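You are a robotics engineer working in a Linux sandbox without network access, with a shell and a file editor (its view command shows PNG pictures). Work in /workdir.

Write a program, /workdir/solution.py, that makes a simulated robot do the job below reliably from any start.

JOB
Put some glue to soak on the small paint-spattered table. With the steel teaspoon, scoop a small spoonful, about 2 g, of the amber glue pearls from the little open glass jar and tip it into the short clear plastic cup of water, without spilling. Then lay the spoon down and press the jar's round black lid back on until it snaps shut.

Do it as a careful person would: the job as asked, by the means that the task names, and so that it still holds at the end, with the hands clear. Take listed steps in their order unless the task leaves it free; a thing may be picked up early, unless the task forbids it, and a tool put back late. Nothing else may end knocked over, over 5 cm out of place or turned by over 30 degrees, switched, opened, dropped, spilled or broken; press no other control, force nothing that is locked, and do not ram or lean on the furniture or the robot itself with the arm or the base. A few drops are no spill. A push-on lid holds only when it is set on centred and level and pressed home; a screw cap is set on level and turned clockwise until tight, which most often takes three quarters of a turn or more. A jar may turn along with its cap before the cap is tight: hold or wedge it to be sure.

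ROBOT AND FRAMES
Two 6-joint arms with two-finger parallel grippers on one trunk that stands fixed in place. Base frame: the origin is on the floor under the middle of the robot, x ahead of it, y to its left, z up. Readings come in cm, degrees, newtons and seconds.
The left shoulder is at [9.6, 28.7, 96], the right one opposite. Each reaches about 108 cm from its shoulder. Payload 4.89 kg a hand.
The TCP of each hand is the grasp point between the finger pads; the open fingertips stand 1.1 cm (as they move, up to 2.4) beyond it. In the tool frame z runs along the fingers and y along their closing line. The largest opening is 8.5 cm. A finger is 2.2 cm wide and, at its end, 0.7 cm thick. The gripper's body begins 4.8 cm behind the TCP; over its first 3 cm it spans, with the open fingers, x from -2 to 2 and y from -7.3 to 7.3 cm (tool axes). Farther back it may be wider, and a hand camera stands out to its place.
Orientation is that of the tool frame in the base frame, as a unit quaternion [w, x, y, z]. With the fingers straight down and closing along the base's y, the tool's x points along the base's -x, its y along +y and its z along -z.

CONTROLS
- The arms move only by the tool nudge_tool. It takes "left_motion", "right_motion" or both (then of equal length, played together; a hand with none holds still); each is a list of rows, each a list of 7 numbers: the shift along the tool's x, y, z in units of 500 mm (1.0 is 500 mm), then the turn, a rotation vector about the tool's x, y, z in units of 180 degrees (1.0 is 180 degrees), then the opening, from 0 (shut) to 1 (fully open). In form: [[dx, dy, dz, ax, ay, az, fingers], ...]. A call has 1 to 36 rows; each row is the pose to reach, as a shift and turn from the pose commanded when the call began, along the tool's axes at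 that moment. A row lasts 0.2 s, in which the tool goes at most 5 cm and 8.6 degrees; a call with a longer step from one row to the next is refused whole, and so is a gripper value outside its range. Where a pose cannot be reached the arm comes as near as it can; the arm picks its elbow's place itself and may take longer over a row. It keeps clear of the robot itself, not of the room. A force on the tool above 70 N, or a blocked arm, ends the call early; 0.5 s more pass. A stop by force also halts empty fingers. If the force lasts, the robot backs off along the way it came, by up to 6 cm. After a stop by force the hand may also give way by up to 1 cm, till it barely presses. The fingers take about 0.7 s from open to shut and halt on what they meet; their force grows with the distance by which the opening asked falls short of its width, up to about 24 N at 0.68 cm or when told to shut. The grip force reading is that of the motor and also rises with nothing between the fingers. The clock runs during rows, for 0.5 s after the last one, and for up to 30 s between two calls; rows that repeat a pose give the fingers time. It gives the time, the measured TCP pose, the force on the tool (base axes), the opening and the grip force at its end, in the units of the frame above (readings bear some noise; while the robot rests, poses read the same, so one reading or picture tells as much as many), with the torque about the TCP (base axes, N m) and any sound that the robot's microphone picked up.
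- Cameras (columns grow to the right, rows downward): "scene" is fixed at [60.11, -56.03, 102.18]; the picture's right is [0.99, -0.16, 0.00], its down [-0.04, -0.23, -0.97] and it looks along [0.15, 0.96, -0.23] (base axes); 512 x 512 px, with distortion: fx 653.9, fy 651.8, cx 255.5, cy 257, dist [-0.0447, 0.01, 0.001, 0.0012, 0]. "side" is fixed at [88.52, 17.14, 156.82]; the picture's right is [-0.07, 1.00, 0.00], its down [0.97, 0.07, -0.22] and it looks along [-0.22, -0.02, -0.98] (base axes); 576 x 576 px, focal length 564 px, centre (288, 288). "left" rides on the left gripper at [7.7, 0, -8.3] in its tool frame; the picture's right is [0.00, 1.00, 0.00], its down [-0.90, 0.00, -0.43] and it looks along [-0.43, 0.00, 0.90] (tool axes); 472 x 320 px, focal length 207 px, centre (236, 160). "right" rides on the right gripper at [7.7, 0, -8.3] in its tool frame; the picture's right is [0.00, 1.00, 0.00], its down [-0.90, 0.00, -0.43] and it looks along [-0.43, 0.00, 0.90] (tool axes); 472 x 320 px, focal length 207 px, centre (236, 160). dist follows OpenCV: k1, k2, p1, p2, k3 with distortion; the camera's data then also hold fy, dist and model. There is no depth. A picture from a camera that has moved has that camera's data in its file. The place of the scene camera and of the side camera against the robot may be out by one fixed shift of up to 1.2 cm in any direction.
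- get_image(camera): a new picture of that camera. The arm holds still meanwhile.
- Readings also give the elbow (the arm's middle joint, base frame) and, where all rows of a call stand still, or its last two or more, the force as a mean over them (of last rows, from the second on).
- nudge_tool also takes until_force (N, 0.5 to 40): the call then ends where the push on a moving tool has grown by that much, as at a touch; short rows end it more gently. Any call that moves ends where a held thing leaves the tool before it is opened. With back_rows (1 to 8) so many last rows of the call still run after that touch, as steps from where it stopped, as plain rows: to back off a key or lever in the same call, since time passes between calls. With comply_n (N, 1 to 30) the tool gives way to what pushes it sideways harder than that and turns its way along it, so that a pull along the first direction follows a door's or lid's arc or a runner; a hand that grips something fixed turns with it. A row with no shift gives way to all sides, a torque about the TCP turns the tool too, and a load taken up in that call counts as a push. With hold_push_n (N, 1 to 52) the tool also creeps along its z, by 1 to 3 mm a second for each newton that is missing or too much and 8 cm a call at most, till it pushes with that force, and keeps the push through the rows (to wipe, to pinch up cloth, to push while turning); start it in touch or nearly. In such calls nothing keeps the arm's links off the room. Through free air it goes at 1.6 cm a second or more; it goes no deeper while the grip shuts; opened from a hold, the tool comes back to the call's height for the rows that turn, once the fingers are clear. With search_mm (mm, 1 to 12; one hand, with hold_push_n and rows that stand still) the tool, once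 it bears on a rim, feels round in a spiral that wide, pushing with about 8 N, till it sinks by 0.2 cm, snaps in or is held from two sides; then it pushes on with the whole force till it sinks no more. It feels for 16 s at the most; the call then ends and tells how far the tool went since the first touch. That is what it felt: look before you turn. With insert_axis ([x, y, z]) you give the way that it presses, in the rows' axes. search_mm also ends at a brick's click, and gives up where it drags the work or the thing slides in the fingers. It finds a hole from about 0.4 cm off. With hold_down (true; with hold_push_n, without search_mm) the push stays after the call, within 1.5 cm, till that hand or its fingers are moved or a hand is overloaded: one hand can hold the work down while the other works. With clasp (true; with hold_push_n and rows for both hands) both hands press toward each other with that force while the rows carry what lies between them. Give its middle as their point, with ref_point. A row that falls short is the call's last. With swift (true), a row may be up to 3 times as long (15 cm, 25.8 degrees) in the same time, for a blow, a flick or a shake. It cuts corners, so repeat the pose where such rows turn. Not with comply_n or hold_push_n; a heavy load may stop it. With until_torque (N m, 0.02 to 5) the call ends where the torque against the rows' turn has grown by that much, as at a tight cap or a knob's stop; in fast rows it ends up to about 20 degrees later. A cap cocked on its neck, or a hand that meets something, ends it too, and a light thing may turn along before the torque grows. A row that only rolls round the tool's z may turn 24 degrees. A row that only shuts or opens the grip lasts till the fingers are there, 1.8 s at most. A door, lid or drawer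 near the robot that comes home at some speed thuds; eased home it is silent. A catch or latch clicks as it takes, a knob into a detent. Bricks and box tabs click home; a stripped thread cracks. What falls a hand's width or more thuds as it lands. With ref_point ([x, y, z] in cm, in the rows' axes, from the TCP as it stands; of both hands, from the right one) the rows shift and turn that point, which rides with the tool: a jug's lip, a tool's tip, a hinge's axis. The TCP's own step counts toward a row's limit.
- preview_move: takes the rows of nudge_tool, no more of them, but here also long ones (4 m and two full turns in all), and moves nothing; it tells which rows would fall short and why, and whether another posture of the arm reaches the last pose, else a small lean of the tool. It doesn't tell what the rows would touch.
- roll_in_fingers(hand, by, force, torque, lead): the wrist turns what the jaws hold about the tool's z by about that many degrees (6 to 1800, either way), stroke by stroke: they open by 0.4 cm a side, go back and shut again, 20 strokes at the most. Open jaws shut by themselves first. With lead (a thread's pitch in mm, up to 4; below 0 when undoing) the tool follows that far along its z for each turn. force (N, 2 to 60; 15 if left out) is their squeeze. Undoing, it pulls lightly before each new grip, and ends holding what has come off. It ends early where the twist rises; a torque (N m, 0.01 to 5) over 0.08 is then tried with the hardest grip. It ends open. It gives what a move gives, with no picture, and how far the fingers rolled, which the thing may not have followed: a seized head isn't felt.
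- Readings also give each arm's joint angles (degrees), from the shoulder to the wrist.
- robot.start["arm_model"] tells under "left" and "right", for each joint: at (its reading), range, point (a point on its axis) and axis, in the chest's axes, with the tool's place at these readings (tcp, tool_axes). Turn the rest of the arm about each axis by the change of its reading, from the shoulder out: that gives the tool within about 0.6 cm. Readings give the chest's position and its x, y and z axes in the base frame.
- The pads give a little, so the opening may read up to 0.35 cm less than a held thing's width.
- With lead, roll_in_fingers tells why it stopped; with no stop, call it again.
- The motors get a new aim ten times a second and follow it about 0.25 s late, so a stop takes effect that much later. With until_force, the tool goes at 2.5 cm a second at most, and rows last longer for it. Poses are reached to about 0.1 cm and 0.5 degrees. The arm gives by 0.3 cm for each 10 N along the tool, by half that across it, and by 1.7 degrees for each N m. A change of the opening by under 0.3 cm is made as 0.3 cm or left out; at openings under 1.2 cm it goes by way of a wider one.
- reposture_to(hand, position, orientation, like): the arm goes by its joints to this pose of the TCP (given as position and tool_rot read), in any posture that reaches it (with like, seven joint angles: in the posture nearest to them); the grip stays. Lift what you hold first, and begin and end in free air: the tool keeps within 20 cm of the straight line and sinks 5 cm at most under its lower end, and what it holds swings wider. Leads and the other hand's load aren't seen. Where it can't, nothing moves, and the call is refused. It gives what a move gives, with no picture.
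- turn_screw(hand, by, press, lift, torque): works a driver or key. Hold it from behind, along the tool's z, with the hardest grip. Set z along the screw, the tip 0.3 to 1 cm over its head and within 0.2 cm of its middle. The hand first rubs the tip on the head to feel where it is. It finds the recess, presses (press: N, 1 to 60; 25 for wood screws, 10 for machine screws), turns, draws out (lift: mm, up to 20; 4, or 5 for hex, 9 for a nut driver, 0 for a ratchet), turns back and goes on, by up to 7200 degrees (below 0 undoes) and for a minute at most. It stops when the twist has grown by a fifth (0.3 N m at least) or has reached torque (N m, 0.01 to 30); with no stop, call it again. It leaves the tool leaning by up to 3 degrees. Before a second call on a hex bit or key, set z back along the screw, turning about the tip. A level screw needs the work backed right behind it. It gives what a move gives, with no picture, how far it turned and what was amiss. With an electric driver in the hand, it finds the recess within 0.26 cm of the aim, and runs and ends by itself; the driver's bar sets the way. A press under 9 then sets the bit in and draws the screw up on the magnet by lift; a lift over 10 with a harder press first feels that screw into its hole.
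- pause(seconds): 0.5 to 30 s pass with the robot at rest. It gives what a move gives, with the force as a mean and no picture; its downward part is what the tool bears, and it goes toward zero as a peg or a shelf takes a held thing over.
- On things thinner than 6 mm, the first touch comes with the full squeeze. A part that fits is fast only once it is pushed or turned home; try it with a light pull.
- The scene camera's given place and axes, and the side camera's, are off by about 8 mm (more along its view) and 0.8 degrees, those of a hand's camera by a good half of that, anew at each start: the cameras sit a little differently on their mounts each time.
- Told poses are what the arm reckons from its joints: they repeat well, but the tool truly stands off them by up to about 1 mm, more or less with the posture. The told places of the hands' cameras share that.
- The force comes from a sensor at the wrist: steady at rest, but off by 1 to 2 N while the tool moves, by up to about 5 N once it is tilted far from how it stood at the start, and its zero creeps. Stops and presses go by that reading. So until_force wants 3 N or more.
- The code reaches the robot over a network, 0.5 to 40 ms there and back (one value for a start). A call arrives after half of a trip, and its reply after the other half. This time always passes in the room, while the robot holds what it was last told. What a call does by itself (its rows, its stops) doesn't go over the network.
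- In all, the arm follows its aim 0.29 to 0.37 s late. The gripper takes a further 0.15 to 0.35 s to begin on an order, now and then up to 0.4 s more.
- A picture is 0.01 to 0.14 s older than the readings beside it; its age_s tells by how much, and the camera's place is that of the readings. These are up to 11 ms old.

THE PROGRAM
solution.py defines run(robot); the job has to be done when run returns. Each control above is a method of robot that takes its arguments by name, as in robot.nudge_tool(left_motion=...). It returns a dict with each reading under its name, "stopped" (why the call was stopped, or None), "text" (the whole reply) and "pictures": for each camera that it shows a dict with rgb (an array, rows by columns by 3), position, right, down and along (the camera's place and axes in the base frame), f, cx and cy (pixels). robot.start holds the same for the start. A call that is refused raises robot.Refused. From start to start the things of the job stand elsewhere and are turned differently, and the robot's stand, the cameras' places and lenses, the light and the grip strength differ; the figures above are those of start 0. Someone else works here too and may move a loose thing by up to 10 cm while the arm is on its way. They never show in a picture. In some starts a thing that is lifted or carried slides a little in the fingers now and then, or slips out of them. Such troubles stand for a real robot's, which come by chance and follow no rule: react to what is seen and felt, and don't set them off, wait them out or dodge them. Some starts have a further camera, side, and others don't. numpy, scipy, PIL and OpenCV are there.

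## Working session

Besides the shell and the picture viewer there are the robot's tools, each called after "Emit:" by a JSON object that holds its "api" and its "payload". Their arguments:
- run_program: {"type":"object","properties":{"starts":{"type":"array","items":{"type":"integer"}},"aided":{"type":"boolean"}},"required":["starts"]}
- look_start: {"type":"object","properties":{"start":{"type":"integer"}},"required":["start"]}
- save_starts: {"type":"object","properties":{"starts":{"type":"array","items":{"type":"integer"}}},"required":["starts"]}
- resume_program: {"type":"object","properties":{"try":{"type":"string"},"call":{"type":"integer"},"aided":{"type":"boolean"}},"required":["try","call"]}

Start 0 reads:
time: 0.0
left_position: [60.47, 42.91, 90.53]
left_tool_rot: [-0.001, 0.0, 1.0, 0.0]
left_contact_force: [0.0, 0.0, 0.0]
left_wrist_torque: [0.0, 0.0, 0.0]
left_width: 8.53
left_grasp_force: 0.1
left_joint angles: [-15.2, 14.5, 0.0, 110.3, 124.7, 90.0, -15.1]
left_elbow: [16.5, 44.11, 137.1]
right_position: [63.31, -13.17, 93.9]
right_tool_rot: [0.0, 0.0, 1.0, 0.0]
right_contact_force: [0.0, 0.0, 0.0]
right_wrist_torque: [0.0, 0.0, 0.0]
right_width: 8.53
right_grasp_force: 0.1
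right_joint angles: [14.6, 24.0, 0.0, 91.3, 115.3, 89.9, 14.7]
right_elbow: [22.51, -36.99, 134.8]
chest position: [-0.02, -0.01, 96.0]
chest axes: [[1.0, -0.0002, 0.0], [0.0002, 1.0, 0.0], [0.0, 0.0, 1.0]]
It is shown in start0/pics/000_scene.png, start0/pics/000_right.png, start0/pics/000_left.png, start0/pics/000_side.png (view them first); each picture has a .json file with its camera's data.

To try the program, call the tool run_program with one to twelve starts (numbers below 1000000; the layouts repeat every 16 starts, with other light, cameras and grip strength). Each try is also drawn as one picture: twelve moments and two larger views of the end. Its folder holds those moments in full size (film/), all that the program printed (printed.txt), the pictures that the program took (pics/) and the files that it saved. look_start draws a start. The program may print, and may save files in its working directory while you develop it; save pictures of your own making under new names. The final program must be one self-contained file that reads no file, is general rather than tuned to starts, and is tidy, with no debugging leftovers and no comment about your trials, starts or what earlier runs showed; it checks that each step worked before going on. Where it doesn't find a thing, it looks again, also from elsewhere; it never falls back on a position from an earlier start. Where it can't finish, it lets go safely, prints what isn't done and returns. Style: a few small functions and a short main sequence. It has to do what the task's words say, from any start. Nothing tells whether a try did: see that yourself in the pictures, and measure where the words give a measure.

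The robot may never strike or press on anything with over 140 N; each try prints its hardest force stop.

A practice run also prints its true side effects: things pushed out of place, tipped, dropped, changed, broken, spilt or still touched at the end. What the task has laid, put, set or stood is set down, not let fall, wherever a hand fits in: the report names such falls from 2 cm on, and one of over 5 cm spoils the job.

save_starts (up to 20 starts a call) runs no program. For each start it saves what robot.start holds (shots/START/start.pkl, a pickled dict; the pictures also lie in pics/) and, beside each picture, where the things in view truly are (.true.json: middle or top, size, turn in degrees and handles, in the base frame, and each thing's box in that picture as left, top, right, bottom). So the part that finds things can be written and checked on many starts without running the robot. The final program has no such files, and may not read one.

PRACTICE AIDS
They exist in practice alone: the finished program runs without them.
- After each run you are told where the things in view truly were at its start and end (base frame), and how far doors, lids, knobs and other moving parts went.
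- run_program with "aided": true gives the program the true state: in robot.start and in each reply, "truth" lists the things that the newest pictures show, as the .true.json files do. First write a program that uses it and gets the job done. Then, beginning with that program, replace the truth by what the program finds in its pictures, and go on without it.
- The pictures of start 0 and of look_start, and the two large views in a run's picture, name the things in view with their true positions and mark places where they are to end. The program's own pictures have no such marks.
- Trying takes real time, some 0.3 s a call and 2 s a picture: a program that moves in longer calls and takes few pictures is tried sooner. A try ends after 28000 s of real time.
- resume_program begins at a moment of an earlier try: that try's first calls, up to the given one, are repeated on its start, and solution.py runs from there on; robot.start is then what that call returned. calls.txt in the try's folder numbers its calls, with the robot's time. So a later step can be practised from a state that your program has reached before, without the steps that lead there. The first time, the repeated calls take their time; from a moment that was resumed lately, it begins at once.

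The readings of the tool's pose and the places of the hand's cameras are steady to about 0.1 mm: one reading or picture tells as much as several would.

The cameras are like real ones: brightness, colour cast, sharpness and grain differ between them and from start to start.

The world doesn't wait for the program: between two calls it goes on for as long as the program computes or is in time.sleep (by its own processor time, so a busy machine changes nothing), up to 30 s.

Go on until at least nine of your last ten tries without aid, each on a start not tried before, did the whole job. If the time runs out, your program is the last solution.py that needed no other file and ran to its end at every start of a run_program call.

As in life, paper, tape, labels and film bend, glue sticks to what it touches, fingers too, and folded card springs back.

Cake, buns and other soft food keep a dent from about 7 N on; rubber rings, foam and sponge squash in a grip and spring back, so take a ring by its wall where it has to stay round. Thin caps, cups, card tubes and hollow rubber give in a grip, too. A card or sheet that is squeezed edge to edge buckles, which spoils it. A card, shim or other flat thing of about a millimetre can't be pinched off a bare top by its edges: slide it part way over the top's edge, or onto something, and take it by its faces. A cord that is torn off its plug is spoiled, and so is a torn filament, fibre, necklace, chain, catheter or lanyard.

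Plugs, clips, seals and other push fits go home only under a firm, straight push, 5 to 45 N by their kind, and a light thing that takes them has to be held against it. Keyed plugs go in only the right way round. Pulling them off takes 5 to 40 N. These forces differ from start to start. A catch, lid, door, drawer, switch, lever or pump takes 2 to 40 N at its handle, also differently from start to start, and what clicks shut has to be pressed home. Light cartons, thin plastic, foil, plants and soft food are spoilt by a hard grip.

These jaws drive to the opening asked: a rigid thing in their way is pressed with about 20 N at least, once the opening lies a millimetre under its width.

```bash
cd /workdir; ls -laR . | head -50; cat start0/pics/*.json; nproc; free -g; python3 -V; pip list 2>/dev/null
```

```text
.:
total 16
drwxr-xr-x  4 agent agent 4096 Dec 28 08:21 .
drwxr-xr-x 22 root  root  4096 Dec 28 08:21 ..
drwxr-xr-x  2 agent agent 4096 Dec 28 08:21 pics
drwxr-xr-x  3 agent agent 4096 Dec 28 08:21 start0

./pics:
total 8
drwxr-xr-x 2 agent agent 4096 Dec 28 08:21 .
drwxr-xr-x 4 agent agent 4096 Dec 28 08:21 ..

./start0:
total 12
drwxr-xr-x 3 agent agent 4096 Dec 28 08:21 .
drwxr-xr-x 4 agent agent 4096 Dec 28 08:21 ..
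drwxr-xr-x 2 agent agent 4096 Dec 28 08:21 pics

./start0/pics:
total 1536
drwxr-xr-x 2 agent agent   4096 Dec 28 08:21 .
drwxr-xr-x 3 agent agent   4096 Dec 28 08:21 ..
-rw-r--r-- 1 agent agent    190 Jan  1  1970 000_left.json
-rw-r--r-- 1 agent agent 268754 Jan  1  1970 000_left.png
-rw-r--r-- 1 agent agent    193 Jan  1  1970 000_right.json
-rw-r--r-- 1 agent agent 262611 Jan  1  1970 000_right.png
-rw-r--r-- 1 agent agent    270 Jan  1  1970 000_scene.json
-rw-r--r-- 1 agent agent 415881 Jan  1  1970 000_scene.png
-rw-r--r-- 1 agent agent    196 Jan  1  1970 000_side.json
-rw-r--r-- 1 agent agent 591287 Jan  1  1970 000_side.png
{"position": [52.88, 42.87, 98.9], "right": [-0.0014, 1.0, 0.002], "down": [0.9033, 0.0004, 0.4291], "along": [0.4291, 0.0023, -0.9033], "f": 206.6, "cx": 236.0, "cy": 160.0, "age_s": 0.044}{"position": [55.61, -13.17, 102.12], "right": [0.0001, 1.0, 0.0022], "down": [0.9027, -0.0011, 0.4303], "along": [0.4303, 0.002, -0.9027], "f": 206.6, "cx": 236.0, "cy": 160.0, "age_s": 0.018}{"position": [60.11, -56.03, 102.18], "right": [0.9875, -0.1573, 0.0], "down": [-0.0365, -0.2291, -0.9727], "along": [0.153, 0.9606, -0.232], "f": 653.9, "cx": 255.5, "cy": 257.0, "fy": 651.8, "dist": [-0.0447, 0.01, 0.001, 0.0012, 0], "model": "radial", "age_s": 0.079}{"position": [88.52, 17.14, 156.82], "right": [-0.0711, 0.9975, 0.0], "down": [0.9734, 0.0694, -0.2182], "along": [-0.2177, -0.0155, -0.9759], "f": 564.0, "cx": 288.0, "cy": 288.0, "age_s": 0.105}2
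               total        used        free      shared  buff/cache   available
Mem:               3           0           3           0           0           3
Swap:              0           0           0
Python 3.13.15
```

View /workdir/start0/pics/000_scene.png

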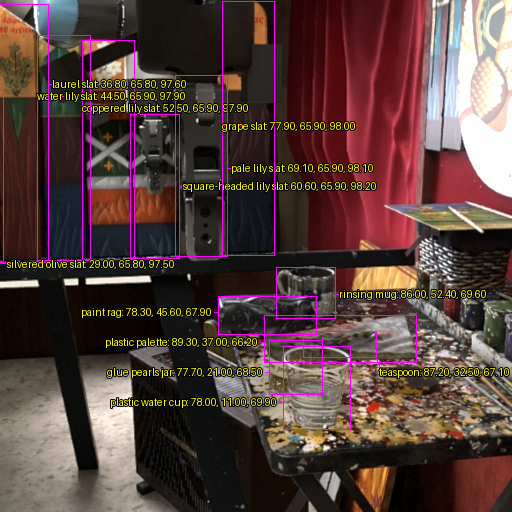

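View /workdir/start0/pics/000_right.png

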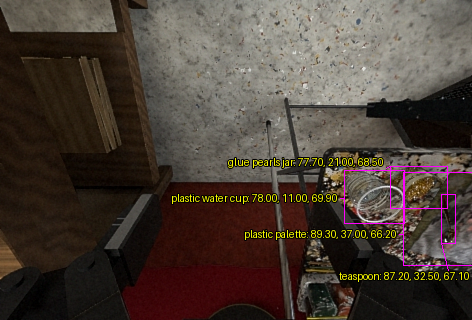

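View /workdir/start0/pics/000_left.png

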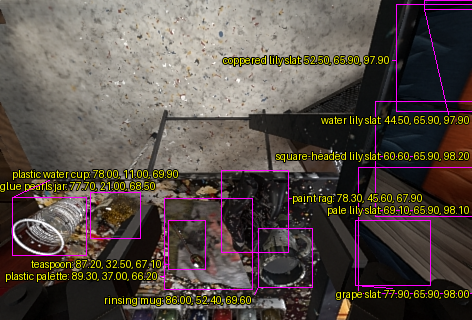

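View /workdir/start0/pics/000_side.png

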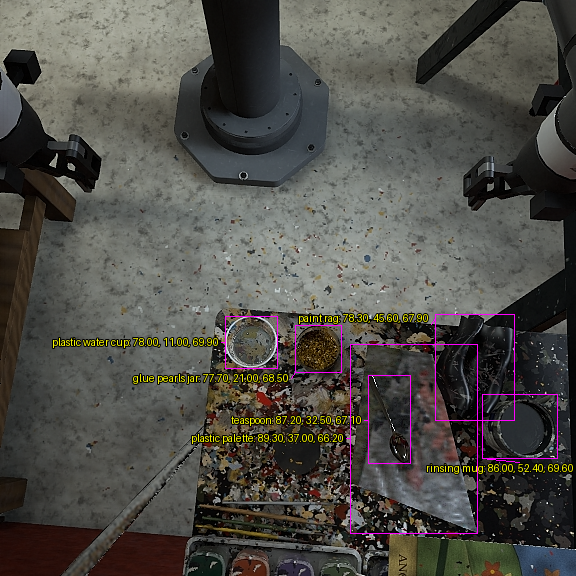

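Emit:
{"api": "save_starts", "payload": {"starts": [0,1,2,3,4,5,6,7,8,9,10,11,12,13,14,15]}}

```text
shots/0: start.pkl, pics/000_scene.true.json, pics/000_right.true.json, pics/000_left.true.json, pics/000_side.true.json
shots/1: start.pkl, pics/000_scene.true.json, pics/000_right.true.json, pics/000_left.true.json, pics/000_side.true.json
shots/2: start.pkl, pics/000_scene.true.json, pics/000_right.true.json, pics/000_left.true.json, pics/000_side.true.json
shots/3: start.pkl, pics/000_scene.true.json, pics/000_right.true.json, pics/000_left.true.json, pics/000_side.true.json
shots/4: start.pkl, pics/000_scene.true.json, pics/000_right.true.json, pics/000_left.true.json, pics/000_side.true.json
shots/5: start.pkl, pics/000_scene.true.json, pics/000_right.true.json, pics/000_left.true.json, pics/000_side.true.json
shots/6: start.pkl, pics/000_scene.true.json, pics/000_right.true.json, pics/000_left.true.json, pics/000_side.true.json
shots/7: start.pkl, pics/000_scene.true.json, pics/000_right.true.json, pics/000_left.true.json, pics/000_side.true.json
shots/8: start.pkl, pics/000_scene.true.json, pics/000_right.true.json, pics/000_left.true.json, pics/000_side.true.json
shots/9: start.pkl, pics/000_scene.true.json, pics/000_right.true.json, pics/000_left.true.json, pics/000_side.true.json
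shots/10: start.pkl, pics/000_scene.true.json, pics/000_right.true.json, pics/000_left.true.json, pics/000_side.true.json
shots/11: start.pkl, pics/000_scene.true.json, pics/000_right.true.json, pics/000_left.true.json, pics/000_side.true.json
shots/12: start.pkl, pics/000_scene.true.json, pics/000_right.true.json, pics/000_left.true.json, pics/000_side.true.json
shots/13: start.pkl, pics/000_scene.true.json, pics/000_right.true.json, pics/000_left.true.json, pics/000_side.true.json
shots/14: start.pkl, pics/000_scene.true.json, pics/000_right.true.json, pics/000_left.true.json, pics/000_side.true.json
shots/15: start.pkl, pics/000_scene.true.json, pics/000_right.true.json, pics/000_left.true.json, pics/000_side.true.json
```

```bash
cd /workdir; ls -R shots/0 shots/1; cat shots/0/pics/000_side.true.json; echo; python3 -c "
import pickle
s=pickle.load(open('shots/0/start.pkl','rb'))
for k,v in s.items():
    if k=='pictures':
        for c,p in v.items(): print(c,{a:(b if a!='rgb' else b.shape) for a,b in p.items()})
    else: print(k,':',v)
"; python3 -c "import numpy,scipy,cv2,PIL;print(numpy.__version__,scipy.__version__,cv2.__version__,PIL.__version__)"; python3 -c "import matplotlib"; python3 -c "import mujoco"; python3 -c "import torch"; which gcc
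```

```text
shots/0:
pics
start.pkl

shots/0/pics:
000_left.json
000_left.png
000_left.true.json
000_right.json
000_right.png
000_right.true.json
000_scene.json
000_scene.png
000_scene.true.json
000_side.json
000_side.png
000_side.true.json

shots/1:
pics
start.pkl

shots/1/pics:
000_left.json
000_left.png
000_left.true.json
000_right.json
000_right.png
000_right.true.json
000_scene.json
000_scene.png
000_scene.true.json
000_side.json
000_side.png
000_side.true.json
{"time_s": 0.0, "things": [{"name": "teaspoon", "centre": [87.2, 32.5, 67.1], "size": [14.0, 2.9, 1.4], "yaw": 25.0, "tilt": 1, "foot_top_z": [66.3, 67.9], "handles": [[85.4, 31.7, 67.0]], "box": [368, 375, 410, 463]}, {"name": "glue pearls jar", "centre": [77.7, 21.0, 68.5], "size": [6.8, 6.8, 5.0], "yaw": -48.0, "tilt": 0, "foot_top_z": [66.0, 71.0], "box": [295, 325, 341, 372]}, {"name": "plastic water cup", "centre": [78.0, 11.0, 69.9], "size": [7.4, 7.4, 7.8], "yaw": -90.0, "tilt": 0, "foot_top_z": [66.0, 73.8], "box": [225, 316, 277, 368]}, {"name": "square-headed lily slat", "centre": [60.6, 65.9, 98.2], "size": [8.0, 47.9, 1.9], "yaw": 0.0, "tilt": 78, "foot_top_z": [74.5, 121.8]}, {"name": "coppered lily slat", "centre": [52.5, 65.9, 97.9], "size": [7.9, 47.3, 1.9], "yaw": 0.0, "tilt": 78, "foot_top_z": [74.5, 121.3]}, {"name": "pale lily slat", "centre": [69.1, 65.9, 98.1], "size": [8.6, 47.8, 1.9], "yaw": 0.0, "tilt": 78, "foot_top_z": [74.5, 121.7]}, {"name": "water lily slat", "centre": [44.5, 65.9, 97.9], "size": [7.5, 47.3, 1.9], "yaw": 0.0, "tilt": 78, "foot_top_z": [74.5, 121.3]}, {"name": "paint rag", "centre": [78.3, 45.6, 67.9], "corners": [[85.9, 47.2, 68.8], [72.1, 52.1, 66.8], [70.0, 44.1, 65.7], [83.7, 41.1, 66.4]], "top_z": 70.7, "own_corners": [[70.0, 44.1, 65.7], [83.7, 41.1, 66.4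], [86.0, 46.0, 66.4], [73.0, 49.4, 66.1]], "lies_open": 0.36, "box": [435, 314, 514, 420]}, {"name": "grape slat", "centre": [77.9, 65.9, 98.0], "size": [8.6, 47.6, 1.9], "yaw": 0.0, "tilt": 78, "foot_top_z": [74.5, 121.5]}, {"name": "laurel slat", "centre": [36.8, 65.8, 97.6], "size": [7.5, 46.7, 1.9], "yaw": 0.0, "tilt": 78, "foot_top_z": [74.5, 120.7]}, {"name": "rinsing mug", "centre": [86.0, 52.4, 69.6], "size": [11.5, 8.0, 7.2], "yaw": 135.0, "tilt": 0, "foot_top_z": [66.0, 73.2], "box": [482, 394, 557, 458]}, {"name": "plastic palette", "centre": [89.3, 37.0, 66.2], "size": [19.3, 26.9, 0.5], "yaw": -90.0, "tilt": 0, "foot_top_z": [66.0, 66.5], "box": [350, 344, 477, 533]}, {"name": "silvered olive slat", "centre": [29.0, 65.8, 97.5], "size": [7.7, 46.5, 1.9], "yaw": 0.0, "tilt": 78, "foot_top_z": [74.5, 120.5]}]}
stopped : None
text : time: 0.0
left_position: [60.47, 42.91, 90.53]
left_tool_rot: [-0.001, 0.0, 1.0, 0.0]
left_contact_force: [0.0, 0.0, 0.0]
left_wrist_torque: [0.0, 0.0, 0.0]
left_width: 8.53
left_grasp_force: 0.1
left_joint angles: [-15.2, 14.5, 0.0, 110.3, 124.7, 90.0, -15.1]
left_elbow: [16.5, 44.11, 137.1]
right_position: [63.31, -13.17, 93.9]
right_tool_rot: [0.0, 0.0, 1.0, 0.0]
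right_contact_force: [0.0, 0.0, 0.0]
right_wrist_torque: [0.0, 0.0, 0.0]
right_width: 8.53
right_grasp_force: 0.1
right_joint angles: [14.6, 24.0, 0.0, 91.3, 115.3, 89.9, 14.7]
right_elbow: [22.51, -36.99, 134.8]
chest position: [-0.02, -0.01, 96.0]
chest axes: [[1.0, -0.0002, 0.0], [0.0002, 1.0, 0.0], [0.0, 0.0, 1.0]]
time : 0.0
left_position : [60.47, 42.91, 90.53]
left_tool_rot : [-0.001, 0.0, 1.0, 0.0]
left_contact_force : [0.0, 0.0, 0.0]
left_wrist_torque : [0.0, 0.0, 0.0]
left_width : 8.53
left_grasp_force : 0.1
left_joint angles : [-15.2, 14.5, 0.0, 110.3, 124.7, 90.0, -15.1]
left_elbow : [16.5, 44.11, 137.1]
right_position : [63.31, -13.17, 93.9]
right_tool_rot : [0.0, 0.0, 1.0, 0.0]
right_contact_force : [0.0, 0.0, 0.0]
right_wrist_torque : [0.0, 0.0, 0.0]
right_width : 8.53
right_grasp_force : 0.1
right_joint angles : [14.6, 24.0, 0.0, 91.3, 115.3, 89.9, 14.7]
right_elbow : [22.51, -36.99, 134.8]
chest position : [-0.02, -0.01, 96.0]
chest axes : [[1.0, -0.0002, 0.0], [0.0002, 1.0, 0.0], [0.0, 0.0, 1.0]]
scene {'position': array([ 60.11, -56.03, 102.18]), 'right': array([ 0.9875, -0.1573,  0.    ]), 'down': array([-0.0365, -0.2291, -0.9727]), 'along': array([ 0.153 ,  0.9606, -0.232 ]), 'f': 653.9, 'cx': 255.5, 'cy': 257.0, 'fy': 651.8, 'dist': array([-0.0447,  0.01  ,  0.001 ,  0.0012,  0.    ]), 'model': 'radial', 'age_s': 0.079, 'rgb': (512, 512, 3)}
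right {'position': array([ 55.61, -13.17, 102.12]), 'right': array([1.0e-04, 1.0e+00, 2.2e-03]), 'down': array([ 0.9027, -0.0011,  0.4303]), 'along': array([ 0.4303,  0.002 , -0.9027]), 'f': 206.6, 'cx': 236.0, 'cy': 160.0, 'age_s': 0.018, 'rgb': (320, 472, 3)}
left {'position': array([52.88, 42.87, 98.9 ]), 'right': array([-0.0014,  1.    ,  0.002 ]), 'down': array([9.033e-01, 4.000e-04, 4.291e-01]), 'along': array([ 0.4291,  0.0023, -0.9033]), 'f': 206.6, 'cx': 236.0, 'cy': 160.0, 'age_s': 0.044, 'rgb': (320, 472, 3)}
side {'position': array([ 88.52,  17.14, 156.82]), 'right': array([-0.0711,  0.9975,  0.    ]), 'down': array([ 0.9734,  0.0694, -0.2182]), 'along': array([-0.2177, -0.0155, -0.9759]), 'f': 564.0, 'cx': 288.0, 'cy': 288.0, 'age_s': 0.105, 'rgb': (576, 576, 3)}
arm_model : {'left': {'at': [-15.19, 14.54, 0.0, 110.3, 124.74, 90.04, -15.13], 'range': [[-170.0, 170.0], [-95.0, 112.0], [0.0, 0.0], [2.0, 164.0], [-66.0, 273.0], [-170.0, 170.0], [-175.0, 175.0]], 'point': [[6.0, 42.0, 0.0], [9.62, 28.68, 0.0], [9.62, 28.68, 0.0], [16.48, 44.12, 41.14], [47.53, 52.55, 18.74], [50.86, 40.29, 18.74], [60.49, 42.92, 8.73]], 'axis': [[0.0, 0.0, -1.0], [-0.262, 0.9651, 0.0], [0.0, 0.0, 0.0], [-0.262, 0.9651, 0.0], [0.262, -0.9651, 0.0], [0.9651, 0.262, -0.0017], [0.0018, -0.0003, 1.0]], 'slides': [False, False, False, False, False, False, False], 'tcp': [60.46, 42.92, -5.48], 'tool_axes': [[-1.0, -0.001, 0.0018], [-0.001, 1.0, 0.0003], [-0.0018, 0.0003, -1.0]]}, 'right': {'at': [14.63, 24.0, 0.0, 91.26, 115.25, 89.95, 14.66], 'range': [[-170.0, 170.0], [-95.0, 112.0], [0.0, 0.0], [2.0, 164.0], [-66.0, 273.0], [-170.0, 170.0], [-175.0, 175.0]], 'point': [[6.0, -42.0, 0.0], [2.51, -28.65, 0.0], [2.51, -28.65, 0.0], [22.55, -36.96, 38.83], [56.85, -28.0, 22.1], [53.64, -15.71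, 22.1], [63.31, -13.18, 12.1]], 'axis': [[0.0, 0.0, 1.0], [-0.2526, 0.9676, 0.0], [0.0, 0.0, 0.0], [-0.2526, 0.9676, 0.0], [0.2526, -0.9676, 0.0], [-0.9676, -0.2526, 0.0001], [-0.0003, 0.0008, -1.0]], 'slides': [False, False, False, False, False, False, False], 'tcp': [63.31, -13.16, -2.11], 'tool_axes': [[-1.0, 0.0004, 0.0003], [0.0004, 1.0, 0.0008], [-0.0003, 0.0008, -1.0]]}}
2.3.5 1.16.1 4.12.0 12.3.0Traceback (most recent call last):
  File "<string>", line 1, in <module>
    import matplotlib
ModuleNotFoundError: No module named 'matplotlib'
Traceback (most recent call last):
  File "<string>", line 1, in <module>
    import torch
ModuleNotFoundError: No module named 'torch'
which: no gcc in (/usr/local/sbin:/usr/local/bin:/usr/sbin:/usr/bin:/sbin:/bin)
```

```bash
cd /workdir; cat > ov.py <<'E'
import pickle,json,glob,numpy as np,cv2
for i in range(16):
    s=pickle.load(open(f'shots/{i}/start.pkl','rb'))
    T={}
    for f in glob.glob(f'shots/{i}/pics/*.true.json'):
        for t in json.load(open(f))['things']: T[t['name']]=t
    print(i,list(s['pictures']),s['left_position'],s['right_position'],s['chest position'])
    for n,t in T.items():
        if 'slat' in n: continue
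        print('   ',n,t['centre'],t.get('size'),t.get('yaw'),t.get('tilt'),t.get('foot_top_z'),t.get('handles',''))
    print('    scene',s['pictures']['scene']['position'],s['pictures']['scene']['along'], s['pictures'].get('side',{}).get('position'))
E
python3 ov.py
```

```text
0 ['scene', 'right', 'left', 'side'] [60.47, 42.91, 90.53] [63.31, -13.17, 93.9] [-0.02, -0.01, 96.0]
    teaspoon [87.2, 32.5, 67.1] [14.0, 2.9, 1.4] 25.0 1 [66.3, 67.9] [[85.4, 31.7, 67.0]]
    glue pearls jar [77.7, 21.0, 68.5] [6.8, 6.8, 5.0] -48.0 0 [66.0, 71.0] 
    plastic water cup [78.0, 11.0, 69.9] [7.4, 7.4, 7.8] -90.0 0 [66.0, 73.8] 
    paint rag [78.3, 45.6, 67.9] None None None None 
    rinsing mug [86.0, 52.4, 69.6] [11.5, 8.0, 7.2] 135.0 0 [66.0, 73.2] 
    plastic palette [89.3, 37.0, 66.2] [19.3, 26.9, 0.5] -90.0 0 [66.0, 66.5] 
    scene [ 60.11 -56.03 102.18] [ 0.153   0.9606 -0.232 ] [ 88.52  17.14 156.82]
1 ['scene', 'right', 'left', 'side'] [63.29, 40.69, 92.26] [67.87, -13.84, 95.81] [0.0, -0.01, 95.99]
    teaspoon [82.7, 31.0, 67.1] [14.0, 2.9, 1.4] -176.0 1 [66.3, 67.9] [[84.6, 31.1, 67.1]]
    glue pearls jar [75.0, 22.0, 68.5] [6.8, 6.8, 5.0] -90.0 0 [66.0, 71.0] 
    plastic water cup [76.4, 12.1, 69.9] [7.4, 7.4, 7.8] -113.0 0 [66.0, 73.8] 
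    paint rag [73.3, 45.6, 67.9] None None None None 
    rinsing mug [81.0, 52.4, 69.6] [11.5, 8.0, 7.2] 135.0 0 [66.0, 73.2] 
    plastic palette [84.3, 37.0, 66.2] [19.3, 26.9, 0.5] -90.0 0 [66.0, 66.5] 
    fine brush [103.0, 37.3, 84.9] [22.4, 0.6, 0.6] 77.0 0 [84.5, 85.2] 
    picture card [103.8, 41.8, 84.5] [23.2, 16.0, 0.1] -90.0 0 [84.4, 84.6] 
    glue pearls lid [88.0, 19.0, 66.6] [7.3, 7.3, 1.1] -90.0 0 [66.0, 67.1] 
    wicker basket [104.2, 41.1, 79.2] [15.5, 12.4, 10.5] -88.0 0 [73.9, 84.4] 
    scene [ 97.33  78.47 101.81] [-0.4041 -0.8596 -0.3126] [ 41.    11.05 150.26]
2 ['scene', 'right', 'left', 'side'] [58.22, 53.43, 99.12] [64.21, -7.28, 99.48] [-0.01, 0.01, 96.01]
    teaspoon [76.3, 35.3, 67.1] [14.0, 2.9, 1.4] 160.0 1 [66.3, 67.9] [[78.1, 34.6, 67.1]]
    glue pearls jar [67.3, 21.2, 68.5] [6.8, 6.8, 5.0] -92.0 0 [66.0, 71.0] 
    plastic water cup [68.0, 11.0, 69.9] [7.4, 7.4, 7.8] -90.0 0 [66.0, 73.8] 
    paint rag [68.3, 45.6, 67.9] None None None None 
    rinsing mug [76.0, 52.4, 69.6] [11.5, 8.0, 7.2] 135.0 0 [66.0, 73.2] 
    plastic palette [79.3, 37.0, 66.2] [19.3, 26.9, 0.5] -90.0 0 [66.0, 66.5] 
    picture card [98.8, 41.8, 84.5] [23.2, 16.0, 0.1] -90.0 0 [84.4, 84.6] 
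    scene [ 28.38 -44.12  98.52] [ 0.4823  0.8539 -0.1956] [ 85.86  14.79 157.2 ]
3 ['scene', 'right', 'left', 'side'] [56.83, 53.29, 97.26] [63.98, -9.31, 95.46] [-0.01, -0.01, 96.01]
    teaspoon [82.9, 35.5, 67.1] [14.0, 2.9, 1.4] -161.0 1 [66.4, 67.9] [[84.7, 36.1, 67.1]]
    glue pearls jar [67.5, 20.9, 68.5] [6.8, 6.8, 5.0] -59.0 0 [66.0, 71.0] 
    plastic water cup [68.0, 11.0, 69.9] [7.4, 7.4, 7.8] -90.0 0 [66.0, 73.8] 
    paint rag [68.3, 45.6, 67.9] None None None None 
    rinsing mug [76.0, 52.4, 69.6] [11.5, 8.0, 7.2] 135.0 0 [66.0, 73.2] 
    plastic palette [79.3, 37.0, 66.2] [19.3, 26.9, 0.5] -90.0 0 [66.0, 66.5] 
    chrome maulstick [88.0, -1.2, 59.1] [2.6, 2.6, 120.8] -90.0 13 [-0.1, 118.2] 
    glue pearls lid [83.0, 19.0, 66.6] [7.3, 7.3, 1.1] -90.0 0 [66.0, 67.1] 
    scene [ 62.57 -53.46 104.08] [-0.0084  0.9595 -0.2815] [ 37.34   9.79 155.33]
4 ['scene', 'right', 'left', 'side'] [55.67, 48.78, 90.06] [64.77, -10.63, 96.74] [0.01, 0.0, 96.01]
    teaspoon [78.8, 36.0, 67.0] [14.0, 2.9, 1.4] 18.0 1 [66.3, 67.8] [[77.0, 35.4, 67.0]]
    glue pearls jar [71.7, 22.8, 68.5] [6.8, 6.8, 5.0] 72.0 0 [66.0, 71.0] 
    plastic water cup [73.4, 12.7, 69.9] [7.4, 7.4, 7.8] -173.0 0 [66.0, 73.8] 
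    paint rag [73.3, 45.6, 67.9] None None None None 
    rinsing mug [81.0, 52.4, 69.6] [11.5, 8.0, 7.2] 135.0 0 [66.0, 73.2] 
    plastic palette [84.3, 37.0, 66.2] [19.3, 26.9, 0.5] -90.0 0 [66.0, 66.5] 
    hook chain [21.9, 62.2, 68.5] None None None None 
    scene [ 85.63 -83.93 119.76] [-0.1688  0.9321 -0.3205] [ 82.17   5.3  156.68]
5 ['scene', 'right', 'left', 'side'] [54.69, 49.62, 94.83] [64.92, -12.8, 95.24] [0.01, 0.02, 95.98]
    teaspoon [88.0, 32.6, 67.1] [14.0, 2.9, 1.4] 159.0 1 [66.4, 67.9] [[89.8, 31.9, 67.1]]
    glue pearls jar [77.4, 21.5, 68.5] [6.8, 6.8, 5.0] 31.0 0 [66.0, 71.0] 
    plastic water cup [73.0, 11.0, 69.9] [7.4, 7.4, 7.8] -90.0 0 [66.0, 73.8] 
    paint rag [73.3, 45.6, 67.9] None None None None 
    rinsing mug [81.0, 52.4, 69.6] [11.5, 8.0, 7.2] 135.0 0 [66.0, 73.2] 
    plastic palette [84.3, 37.0, 66.2] [19.3, 26.9, 0.5] -90.0 0 [66.0, 66.5] 
    scene [ 93.98  93.39 101.17] [-0.2351 -0.9368 -0.259 ] [ 77.42  14.51 163.66]
6 ['scene', 'right', 'left', 'side'] [51.76, 46.33, 93.82] [65.2, -11.76, 93.91] [0.03, 0.0, 96.0]
    teaspoon [75.6, 31.9, 67.1] [14.0, 2.9, 1.4] 1.0 1 [66.3, 67.9] [[73.7, 31.8, 67.0]]
    glue pearls jar [72.0, 21.3, 68.5] [6.8, 6.8, 5.0] 1.0 0 [66.0, 71.0] 
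    plastic water cup [65.8, 10.2, 69.9] [7.4, 7.4, 7.8] 55.0 0 [66.0, 73.8] 
    paint rag [68.3, 45.6, 67.9] None None None None 
    rinsing mug [76.0, 52.4, 69.6] [11.5, 8.0, 7.2] 135.0 0 [66.0, 73.2] 
    plastic palette [79.3, 37.0, 66.2] [19.3, 26.9, 0.5] -90.0 0 [66.0, 66.5] 
    chrome maulstick [88.0, -1.2, 59.1] [2.6, 2.6, 120.8] -90.0 13 [-0.1, 118.2] 
    dark green pot lid [99.6, 7.8, 73.6] [5.4, 5.4, 0.7] -92.0 0 [73.2, 73.9] 
    glue pearls lid [83.0, 19.0, 66.6] [7.3, 7.3, 1.1] -90.0 0 [66.0, 67.1] 
    round painted panel [108.0, -11.6, 82.0] [26.0, 29.0, 1.6] -90.0 90 [67.5, 96.5] 
    scene [ 34.57 -51.47  96.63] [ 0.3774  0.9103 -0.1703] [ 72.57  31.11 157.14]
7 ['scene', 'right', 'left', 'side'] [60.76, 47.95, 91.15] [67.51, -14.14, 97.54] [0.01, -0.01, 96.0]
    teaspoon [83.9, 32.2, 67.1] [14.0, 2.9, 1.4] 11.0 1 [66.3, 67.9] [[82.0, 31.8, 67.1]]
    glue pearls jar [78.3, 21.8, 68.5] [6.8, 6.8, 5.0] 117.0 0 [66.0, 71.0] 
    plastic water cup [71.0, 10.8, 69.9] [7.4, 7.4, 7.8] 34.0 0 [66.0, 73.8] 
    paint rag [73.3, 45.6, 67.9] None None None None 
    rinsing mug [81.0, 52.4, 69.6] [11.5, 8.0, 7.2] 135.0 0 [66.0, 73.2] 
    plastic palette [84.3, 37.0, 66.2] [19.3, 26.9, 0.5] -90.0 0 [66.0, 66.5] 
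    fine brush [103.0, 37.3, 84.9] [22.4, 0.6, 0.6] 77.0 0 [84.5, 85.2] 
    picture card [103.8, 41.8, 84.5] [23.2, 16.0, 0.1] -90.0 0 [84.4, 84.6] 
    scene [ 63.5  -57.88 100.13] [ 0.0255  0.9779 -0.2073] [ 60.87  19.94 160.09]
8 ['scene', 'right', 'left', 'side'] [49.29, 34.08, 94.33] [55.97, -2.87, 96.74] [0.01, 0.0, 96.0]
    teaspoon [84.0, 34.5, 67.2] [14.0, 2.9, 1.4] 51.0 1 [66.4, 67.9] [[82.8, 33.0, 67.1]]
    glue pearls jar [70.0, 22.0, 68.5] [6.8, 6.8, 5.0] -90.0 0 [66.0, 71.0] 
    plastic water cup [70.5, 13.3, 69.9] [7.4, 7.4, 7.8] -91.0 0 [66.0, 73.8] 
    paint rag [68.3, 45.6, 67.9] None None None None 
    rinsing mug [76.0, 52.4, 69.6] [11.5, 8.0, 7.2] 135.0 0 [66.0, 73.2] 
    plastic palette [79.3, 37.0, 66.2] [19.3, 26.9, 0.5] -90.0 0 [66.0, 66.5] 
    scene [ 66.56 -48.97 107.29] [-0.0382  0.9476 -0.3172] [ 94.22  21.22 150.68]
9 ['scene', 'right', 'left', 'side'] [57.41, 47.51, 88.95] [54.93, -11.31, 90.75] [-0.02, 0.01, 96.0]
    teaspoon [88.1, 32.9, 67.1] [14.0, 2.9, 1.4] -132.0 1 [66.4, 67.9] [[89.4, 34.3, 67.1]]
    glue pearls jar [75.0, 22.0, 68.5] [6.8, 6.8, 5.0] -90.0 0 [66.0, 71.0] 
    plastic water cup [75.7, 11.1, 69.9] [7.4, 7.4, 7.8] -141.0 0 [66.0, 73.8] 
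    paint rag [73.3, 45.6, 67.9] None None None None 
    rinsing mug [81.0, 52.4, 69.6] [11.5, 8.0, 7.2] 135.0 0 [66.0, 73.2] 
    plastic palette [84.3, 37.0, 66.2] [19.3, 26.9, 0.5] -90.0 0 [66.0, 66.5] 
    scene [ 84.32  91.4  106.54] [-0.0238 -0.9356 -0.3523] [ 81.33   3.05 159.5 ]
10 ['scene', 'right', 'left', 'side'] [54.34, 41.78, 94.22] [55.73, -5.78, 99.44] [-0.0, -0.02, 95.99]
    teaspoon [80.5, 37.1, 67.1] [14.0, 2.9, 1.4] 99.0 1 [66.4, 67.9] [[80.8, 35.2, 67.1]]
    glue pearls jar [70.0, 22.0, 68.5] [6.8, 6.8, 5.0] -90.0 0 [66.0, 71.0] 
    plastic water cup [72.6, 11.6, 69.9] [7.4, 7.4, 7.8] -32.0 0 [66.0, 73.8] 
    paint rag [68.3, 45.6, 67.9] None None None None 
    rinsing mug [76.0, 52.4, 69.6] [11.5, 8.0, 7.2] 135.0 0 [66.0, 73.2] 
    plastic palette [79.3, 37.0, 66.2] [19.3, 26.9, 0.5] -90.0 0 [66.0, 66.5] 
    fine brush [98.0, 37.3, 84.9] [22.4, 0.6, 0.6] 77.0 0 [84.5, 85.2] 
    scene [-23.38  72.44 123.89] [ 0.8003 -0.4861 -0.3509] [ 84.52  17.42 156.45]
11 ['scene', 'right', 'left', 'side'] [61.25, 42.79, 98.87] [69.51, -15.11, 95.03] [0.01, -0.02, 96.0]
    teaspoon [94.4, 38.7, 67.1] [14.0, 2.9, 1.4] -13.0 1 [66.4, 67.9] [[92.5, 39.1, 67.1]]
    glue pearls jar [90.0, 9.7, 68.5] [6.8, 6.8, 5.0] 21.0 0 [66.0, 71.0] 
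    plastic water cup [76.1, 12.7, 69.9] [7.4, 7.4, 7.8] 4.0 0 [66.0, 73.8] 
    paint rag [78.3, 45.6, 67.9] None None None None 
    rinsing mug [86.0, 52.4, 69.6] [11.5, 8.0, 7.2] 135.0 0 [66.0, 73.2] 
    plastic palette [89.3, 37.0, 66.2] [19.3, 26.9, 0.5] -90.0 0 [66.0, 66.5] 
    scene [ 41.12 -91.73 110.91] [ 0.2877  0.9296 -0.2304] [ 93.61  -6.83 158.85]
12 ['scene', 'right', 'left', 'side'] [58.83, 38.87, 91.91] [63.89, -9.76, 89.06] [-0.0, -0.0, 96.0]
    teaspoon [88.4, 36.6, 67.1] [14.0, 2.9, 1.4] 56.0 1 [66.4, 67.9] [[87.3, 35.0, 67.1]]
    glue pearls jar [70.3, 22.6, 68.5] [6.8, 6.8, 5.0] -30.0 0 [66.0, 71.0] 
    plastic water cup [74.4, 11.2, 69.9] [7.4, 7.4, 7.8] -74.0 0 [66.0, 73.8] 
    paint rag [73.3, 45.6, 67.9] None None None None 
    rinsing mug [81.0, 52.4, 69.6] [11.5, 8.0, 7.2] 135.0 0 [66.0, 73.2] 
    plastic palette [84.3, 37.0, 66.2] [19.3, 26.9, 0.5] -90.0 0 [66.0, 66.5] 
    chrome maulstick [93.0, -1.2, 59.1] [2.6, 2.6, 120.8] -90.0 13 [-0.1, 118.2] 
    glue pearls lid [88.0, 19.0, 66.6] [7.3, 7.3, 1.1] -90.0 0 [66.0, 67.1] 
    fine brush [103.0, 37.3, 84.9] [22.4, 0.6, 0.6] 77.0 0 [84.5, 85.2] 
    scene [ 84.31  87.6  108.58] [-0.0644 -0.9204 -0.3857] [ 80.5   23.45 159.28]
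13 ['scene', 'right', 'left', 'side'] [48.23, 35.97, 96.16] [61.57, -2.01, 95.19] [0.01, -0.01, 95.98]
    teaspoon [88.8, 40.4, 67.1] [14.0, 2.9, 1.4] -9.0 1 [66.4, 67.9] [[86.9, 40.7, 67.1]]
    glue pearls jar [72.8, 23.4, 68.5] [6.8, 6.8, 5.0] 175.0 0 [66.0, 71.0] 
    plastic water cup [77.6, 10.5, 69.9] [7.4, 7.4, 7.8] -102.0 0 [66.0, 73.8] 
    paint rag [73.3, 45.6, 67.9] None None None None 
    glue pearls lid [88.0, 19.0, 66.6] [7.3, 7.3, 1.1] -90.0 0 [66.0, 67.1] 
    scene [ 87.27 -53.06  97.56] [-0.2214  0.9577 -0.1836] [ 92.48  27.2  157.09]
14 ['scene', 'right', 'left', 'side'] [49.45, 37.13, 98.22] [62.53, -2.56, 94.81] [0.0, -0.0, 96.0]
    teaspoon [85.0, 39.0, 67.1] [14.0, 2.9, 1.4] 10.0 1 [66.3, 67.9] [[83.1, 38.6, 67.1]]
    glue pearls jar [72.6, 28.1, 68.5] [6.8, 6.8, 5.0] 164.0 0 [66.0, 71.0] 
    plastic water cup [80.8, 14.5, 69.9] [7.4, 7.4, 7.8] -80.0 0 [66.0, 73.8] 
    paint rag [73.4, 50.6, 67.9] None None None None 
    scene [ 87.05 -82.28 120.49] [-0.1634  0.9312 -0.3259] [ 95.96  34.3  152.26]
15 ['scene', 'right', 'left', 'side'] [53.21, 55.06, 97.77] [55.79, -5.34, 89.99] [0.01, 0.01, 96.02]
    teaspoon [89.4, 41.7, 67.2] [14.0, 2.9, 1.4] -68.0 1 [66.4, 67.9] [[88.7, 43.5, 67.1]]
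    glue pearls jar [76.4, 24.7, 68.5] [6.8, 6.8, 5.0] -157.0 0 [66.0, 71.0] 
    plastic water cup [71.3, 14.1, 69.9] [7.4, 7.4, 7.8] 169.0 0 [66.0, 73.8] 
    paint rag [73.4, 50.6, 67.9] None None None None 
    rinsing mug [81.0, 57.4, 69.6] [11.5, 8.0, 7.2] 135.0 0 [66.0, 73.2] 
    scene [ 43.   -47.73 104.17] [ 0.3095  0.9134 -0.2645] [ 97.75  23.68 159.3 ]
```

```bash
cd /workdir; cat > mont.py <<'E'
import pickle,numpy as np,cv2
for cam in ['side','scene']:
  for k in range(2):
    ims=[]
    for i in range(k*8,k*8+8):
        s=pickle.load(open(f'shots/{i}/start.pkl','rb'))
        im=s['pictures'][cam]['rgb'][...,::-1].copy()
        im=cv2.resize(im,(500,500),interpolation=cv2.INTER_AREA)
        cv2.putText(im,str(i),(5,25),0,0.9,(0,255,255),2)
        ims.append(im)
    cv2.imwrite(f'm_{cam}{k}.png',np.vstack([np.hstack(ims[:4]),np.hstack(ims[4:])]))
E
python3 mont.py; python3 -c "
import pickle
for i in range(16):
    s=pickle.load(open(f'shots/{i}/start.pkl','rb'))
    print(i,{c:(p['rgb'].shape,p['f']) for c,p in s['pictures'].items()})
"
```

```text
0 {'scene': ((512, 512, 3), 653.9), 'right': ((320, 472, 3), 206.6), 'left': ((320, 472, 3), 206.6), 'side': ((576, 576, 3), 564.0)}
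1 {'scene': ((512, 512, 3), 643.6), 'right': ((320, 472, 3), 206.6), 'left': ((320, 472, 3), 206.6), 'side': ((576, 576, 3), 535.6)}
2 {'scene': ((512, 512, 3), 653.9), 'right': ((320, 472, 3), 206.6), 'left': ((320, 472, 3), 206.6), 'side': ((576, 576, 3), 520.4)}
3 {'scene': ((512, 512, 3), 636.3), 'right': ((320, 472, 3), 206.6), 'left': ((320, 472, 3), 206.6), 'side': ((576, 576, 3), 731.2)}
4 {'scene': ((512, 512, 3), 653.9), 'right': ((320, 472, 3), 206.6), 'left': ((320, 472, 3), 206.6), 'side': ((576, 576, 3), 702.1)}
5 {'scene': ((512, 512, 3), 653.9), 'right': ((320, 472, 3), 206.6), 'left': ((320, 472, 3), 206.6), 'side': ((576, 576, 3), 754.5)}
6 {'scene': ((512, 512, 3), 653.9), 'right': ((320, 472, 3), 206.6), 'left': ((320, 472, 3), 206.6), 'side': ((576, 576, 3), 681.2)}
7 {'scene': ((512, 512, 3), 653.9), 'right': ((320, 472, 3), 206.6), 'left': ((320, 472, 3), 206.6), 'side': ((576, 576, 3), 613.1)}
8 {'scene': ((512, 512, 3), 636.7), 'right': ((320, 472, 3), 206.6), 'left': ((320, 472, 3), 206.6), 'side': ((576, 576, 3), 676.4)}
9 {'scene': ((512, 512, 3), 653.9), 'right': ((320, 472, 3), 206.6), 'left': ((320, 472, 3), 206.6), 'side': ((576, 576, 3), 597.5)}
10 {'scene': ((512, 512, 3), 653.9), 'right': ((320, 472, 3), 206.6), 'left': ((320, 472, 3), 206.6), 'side': ((576, 576, 3), 635.4)}
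11 {'scene': ((512, 512, 3), 653.9), 'right': ((320, 472, 3), 206.6), 'left': ((320, 472, 3), 206.6), 'side': ((576, 576, 3), 629.6)}
12 {'scene': ((512, 512, 3), 653.9), 'right': ((320, 472, 3), 206.6), 'left': ((320, 472, 3), 206.6), 'side': ((576, 576, 3), 688.6)}
13 {'scene': ((512, 512, 3), 611.4), 'right': ((320, 472, 3), 206.6), 'left': ((320, 472, 3), 206.6), 'side': ((576, 576, 3), 644.7)}
14 {'scene': ((512, 512, 3), 653.9), 'right': ((320, 472, 3), 206.6), 'left': ((320, 472, 3), 206.6), 'side': ((576, 576, 3), 662.4)}
15 {'scene': ((512, 512, 3), 653.9), 'right': ((320, 472, 3), 206.6), 'left': ((320, 472, 3), 206.6), 'side': ((576, 576, 3), 597.5)}
```

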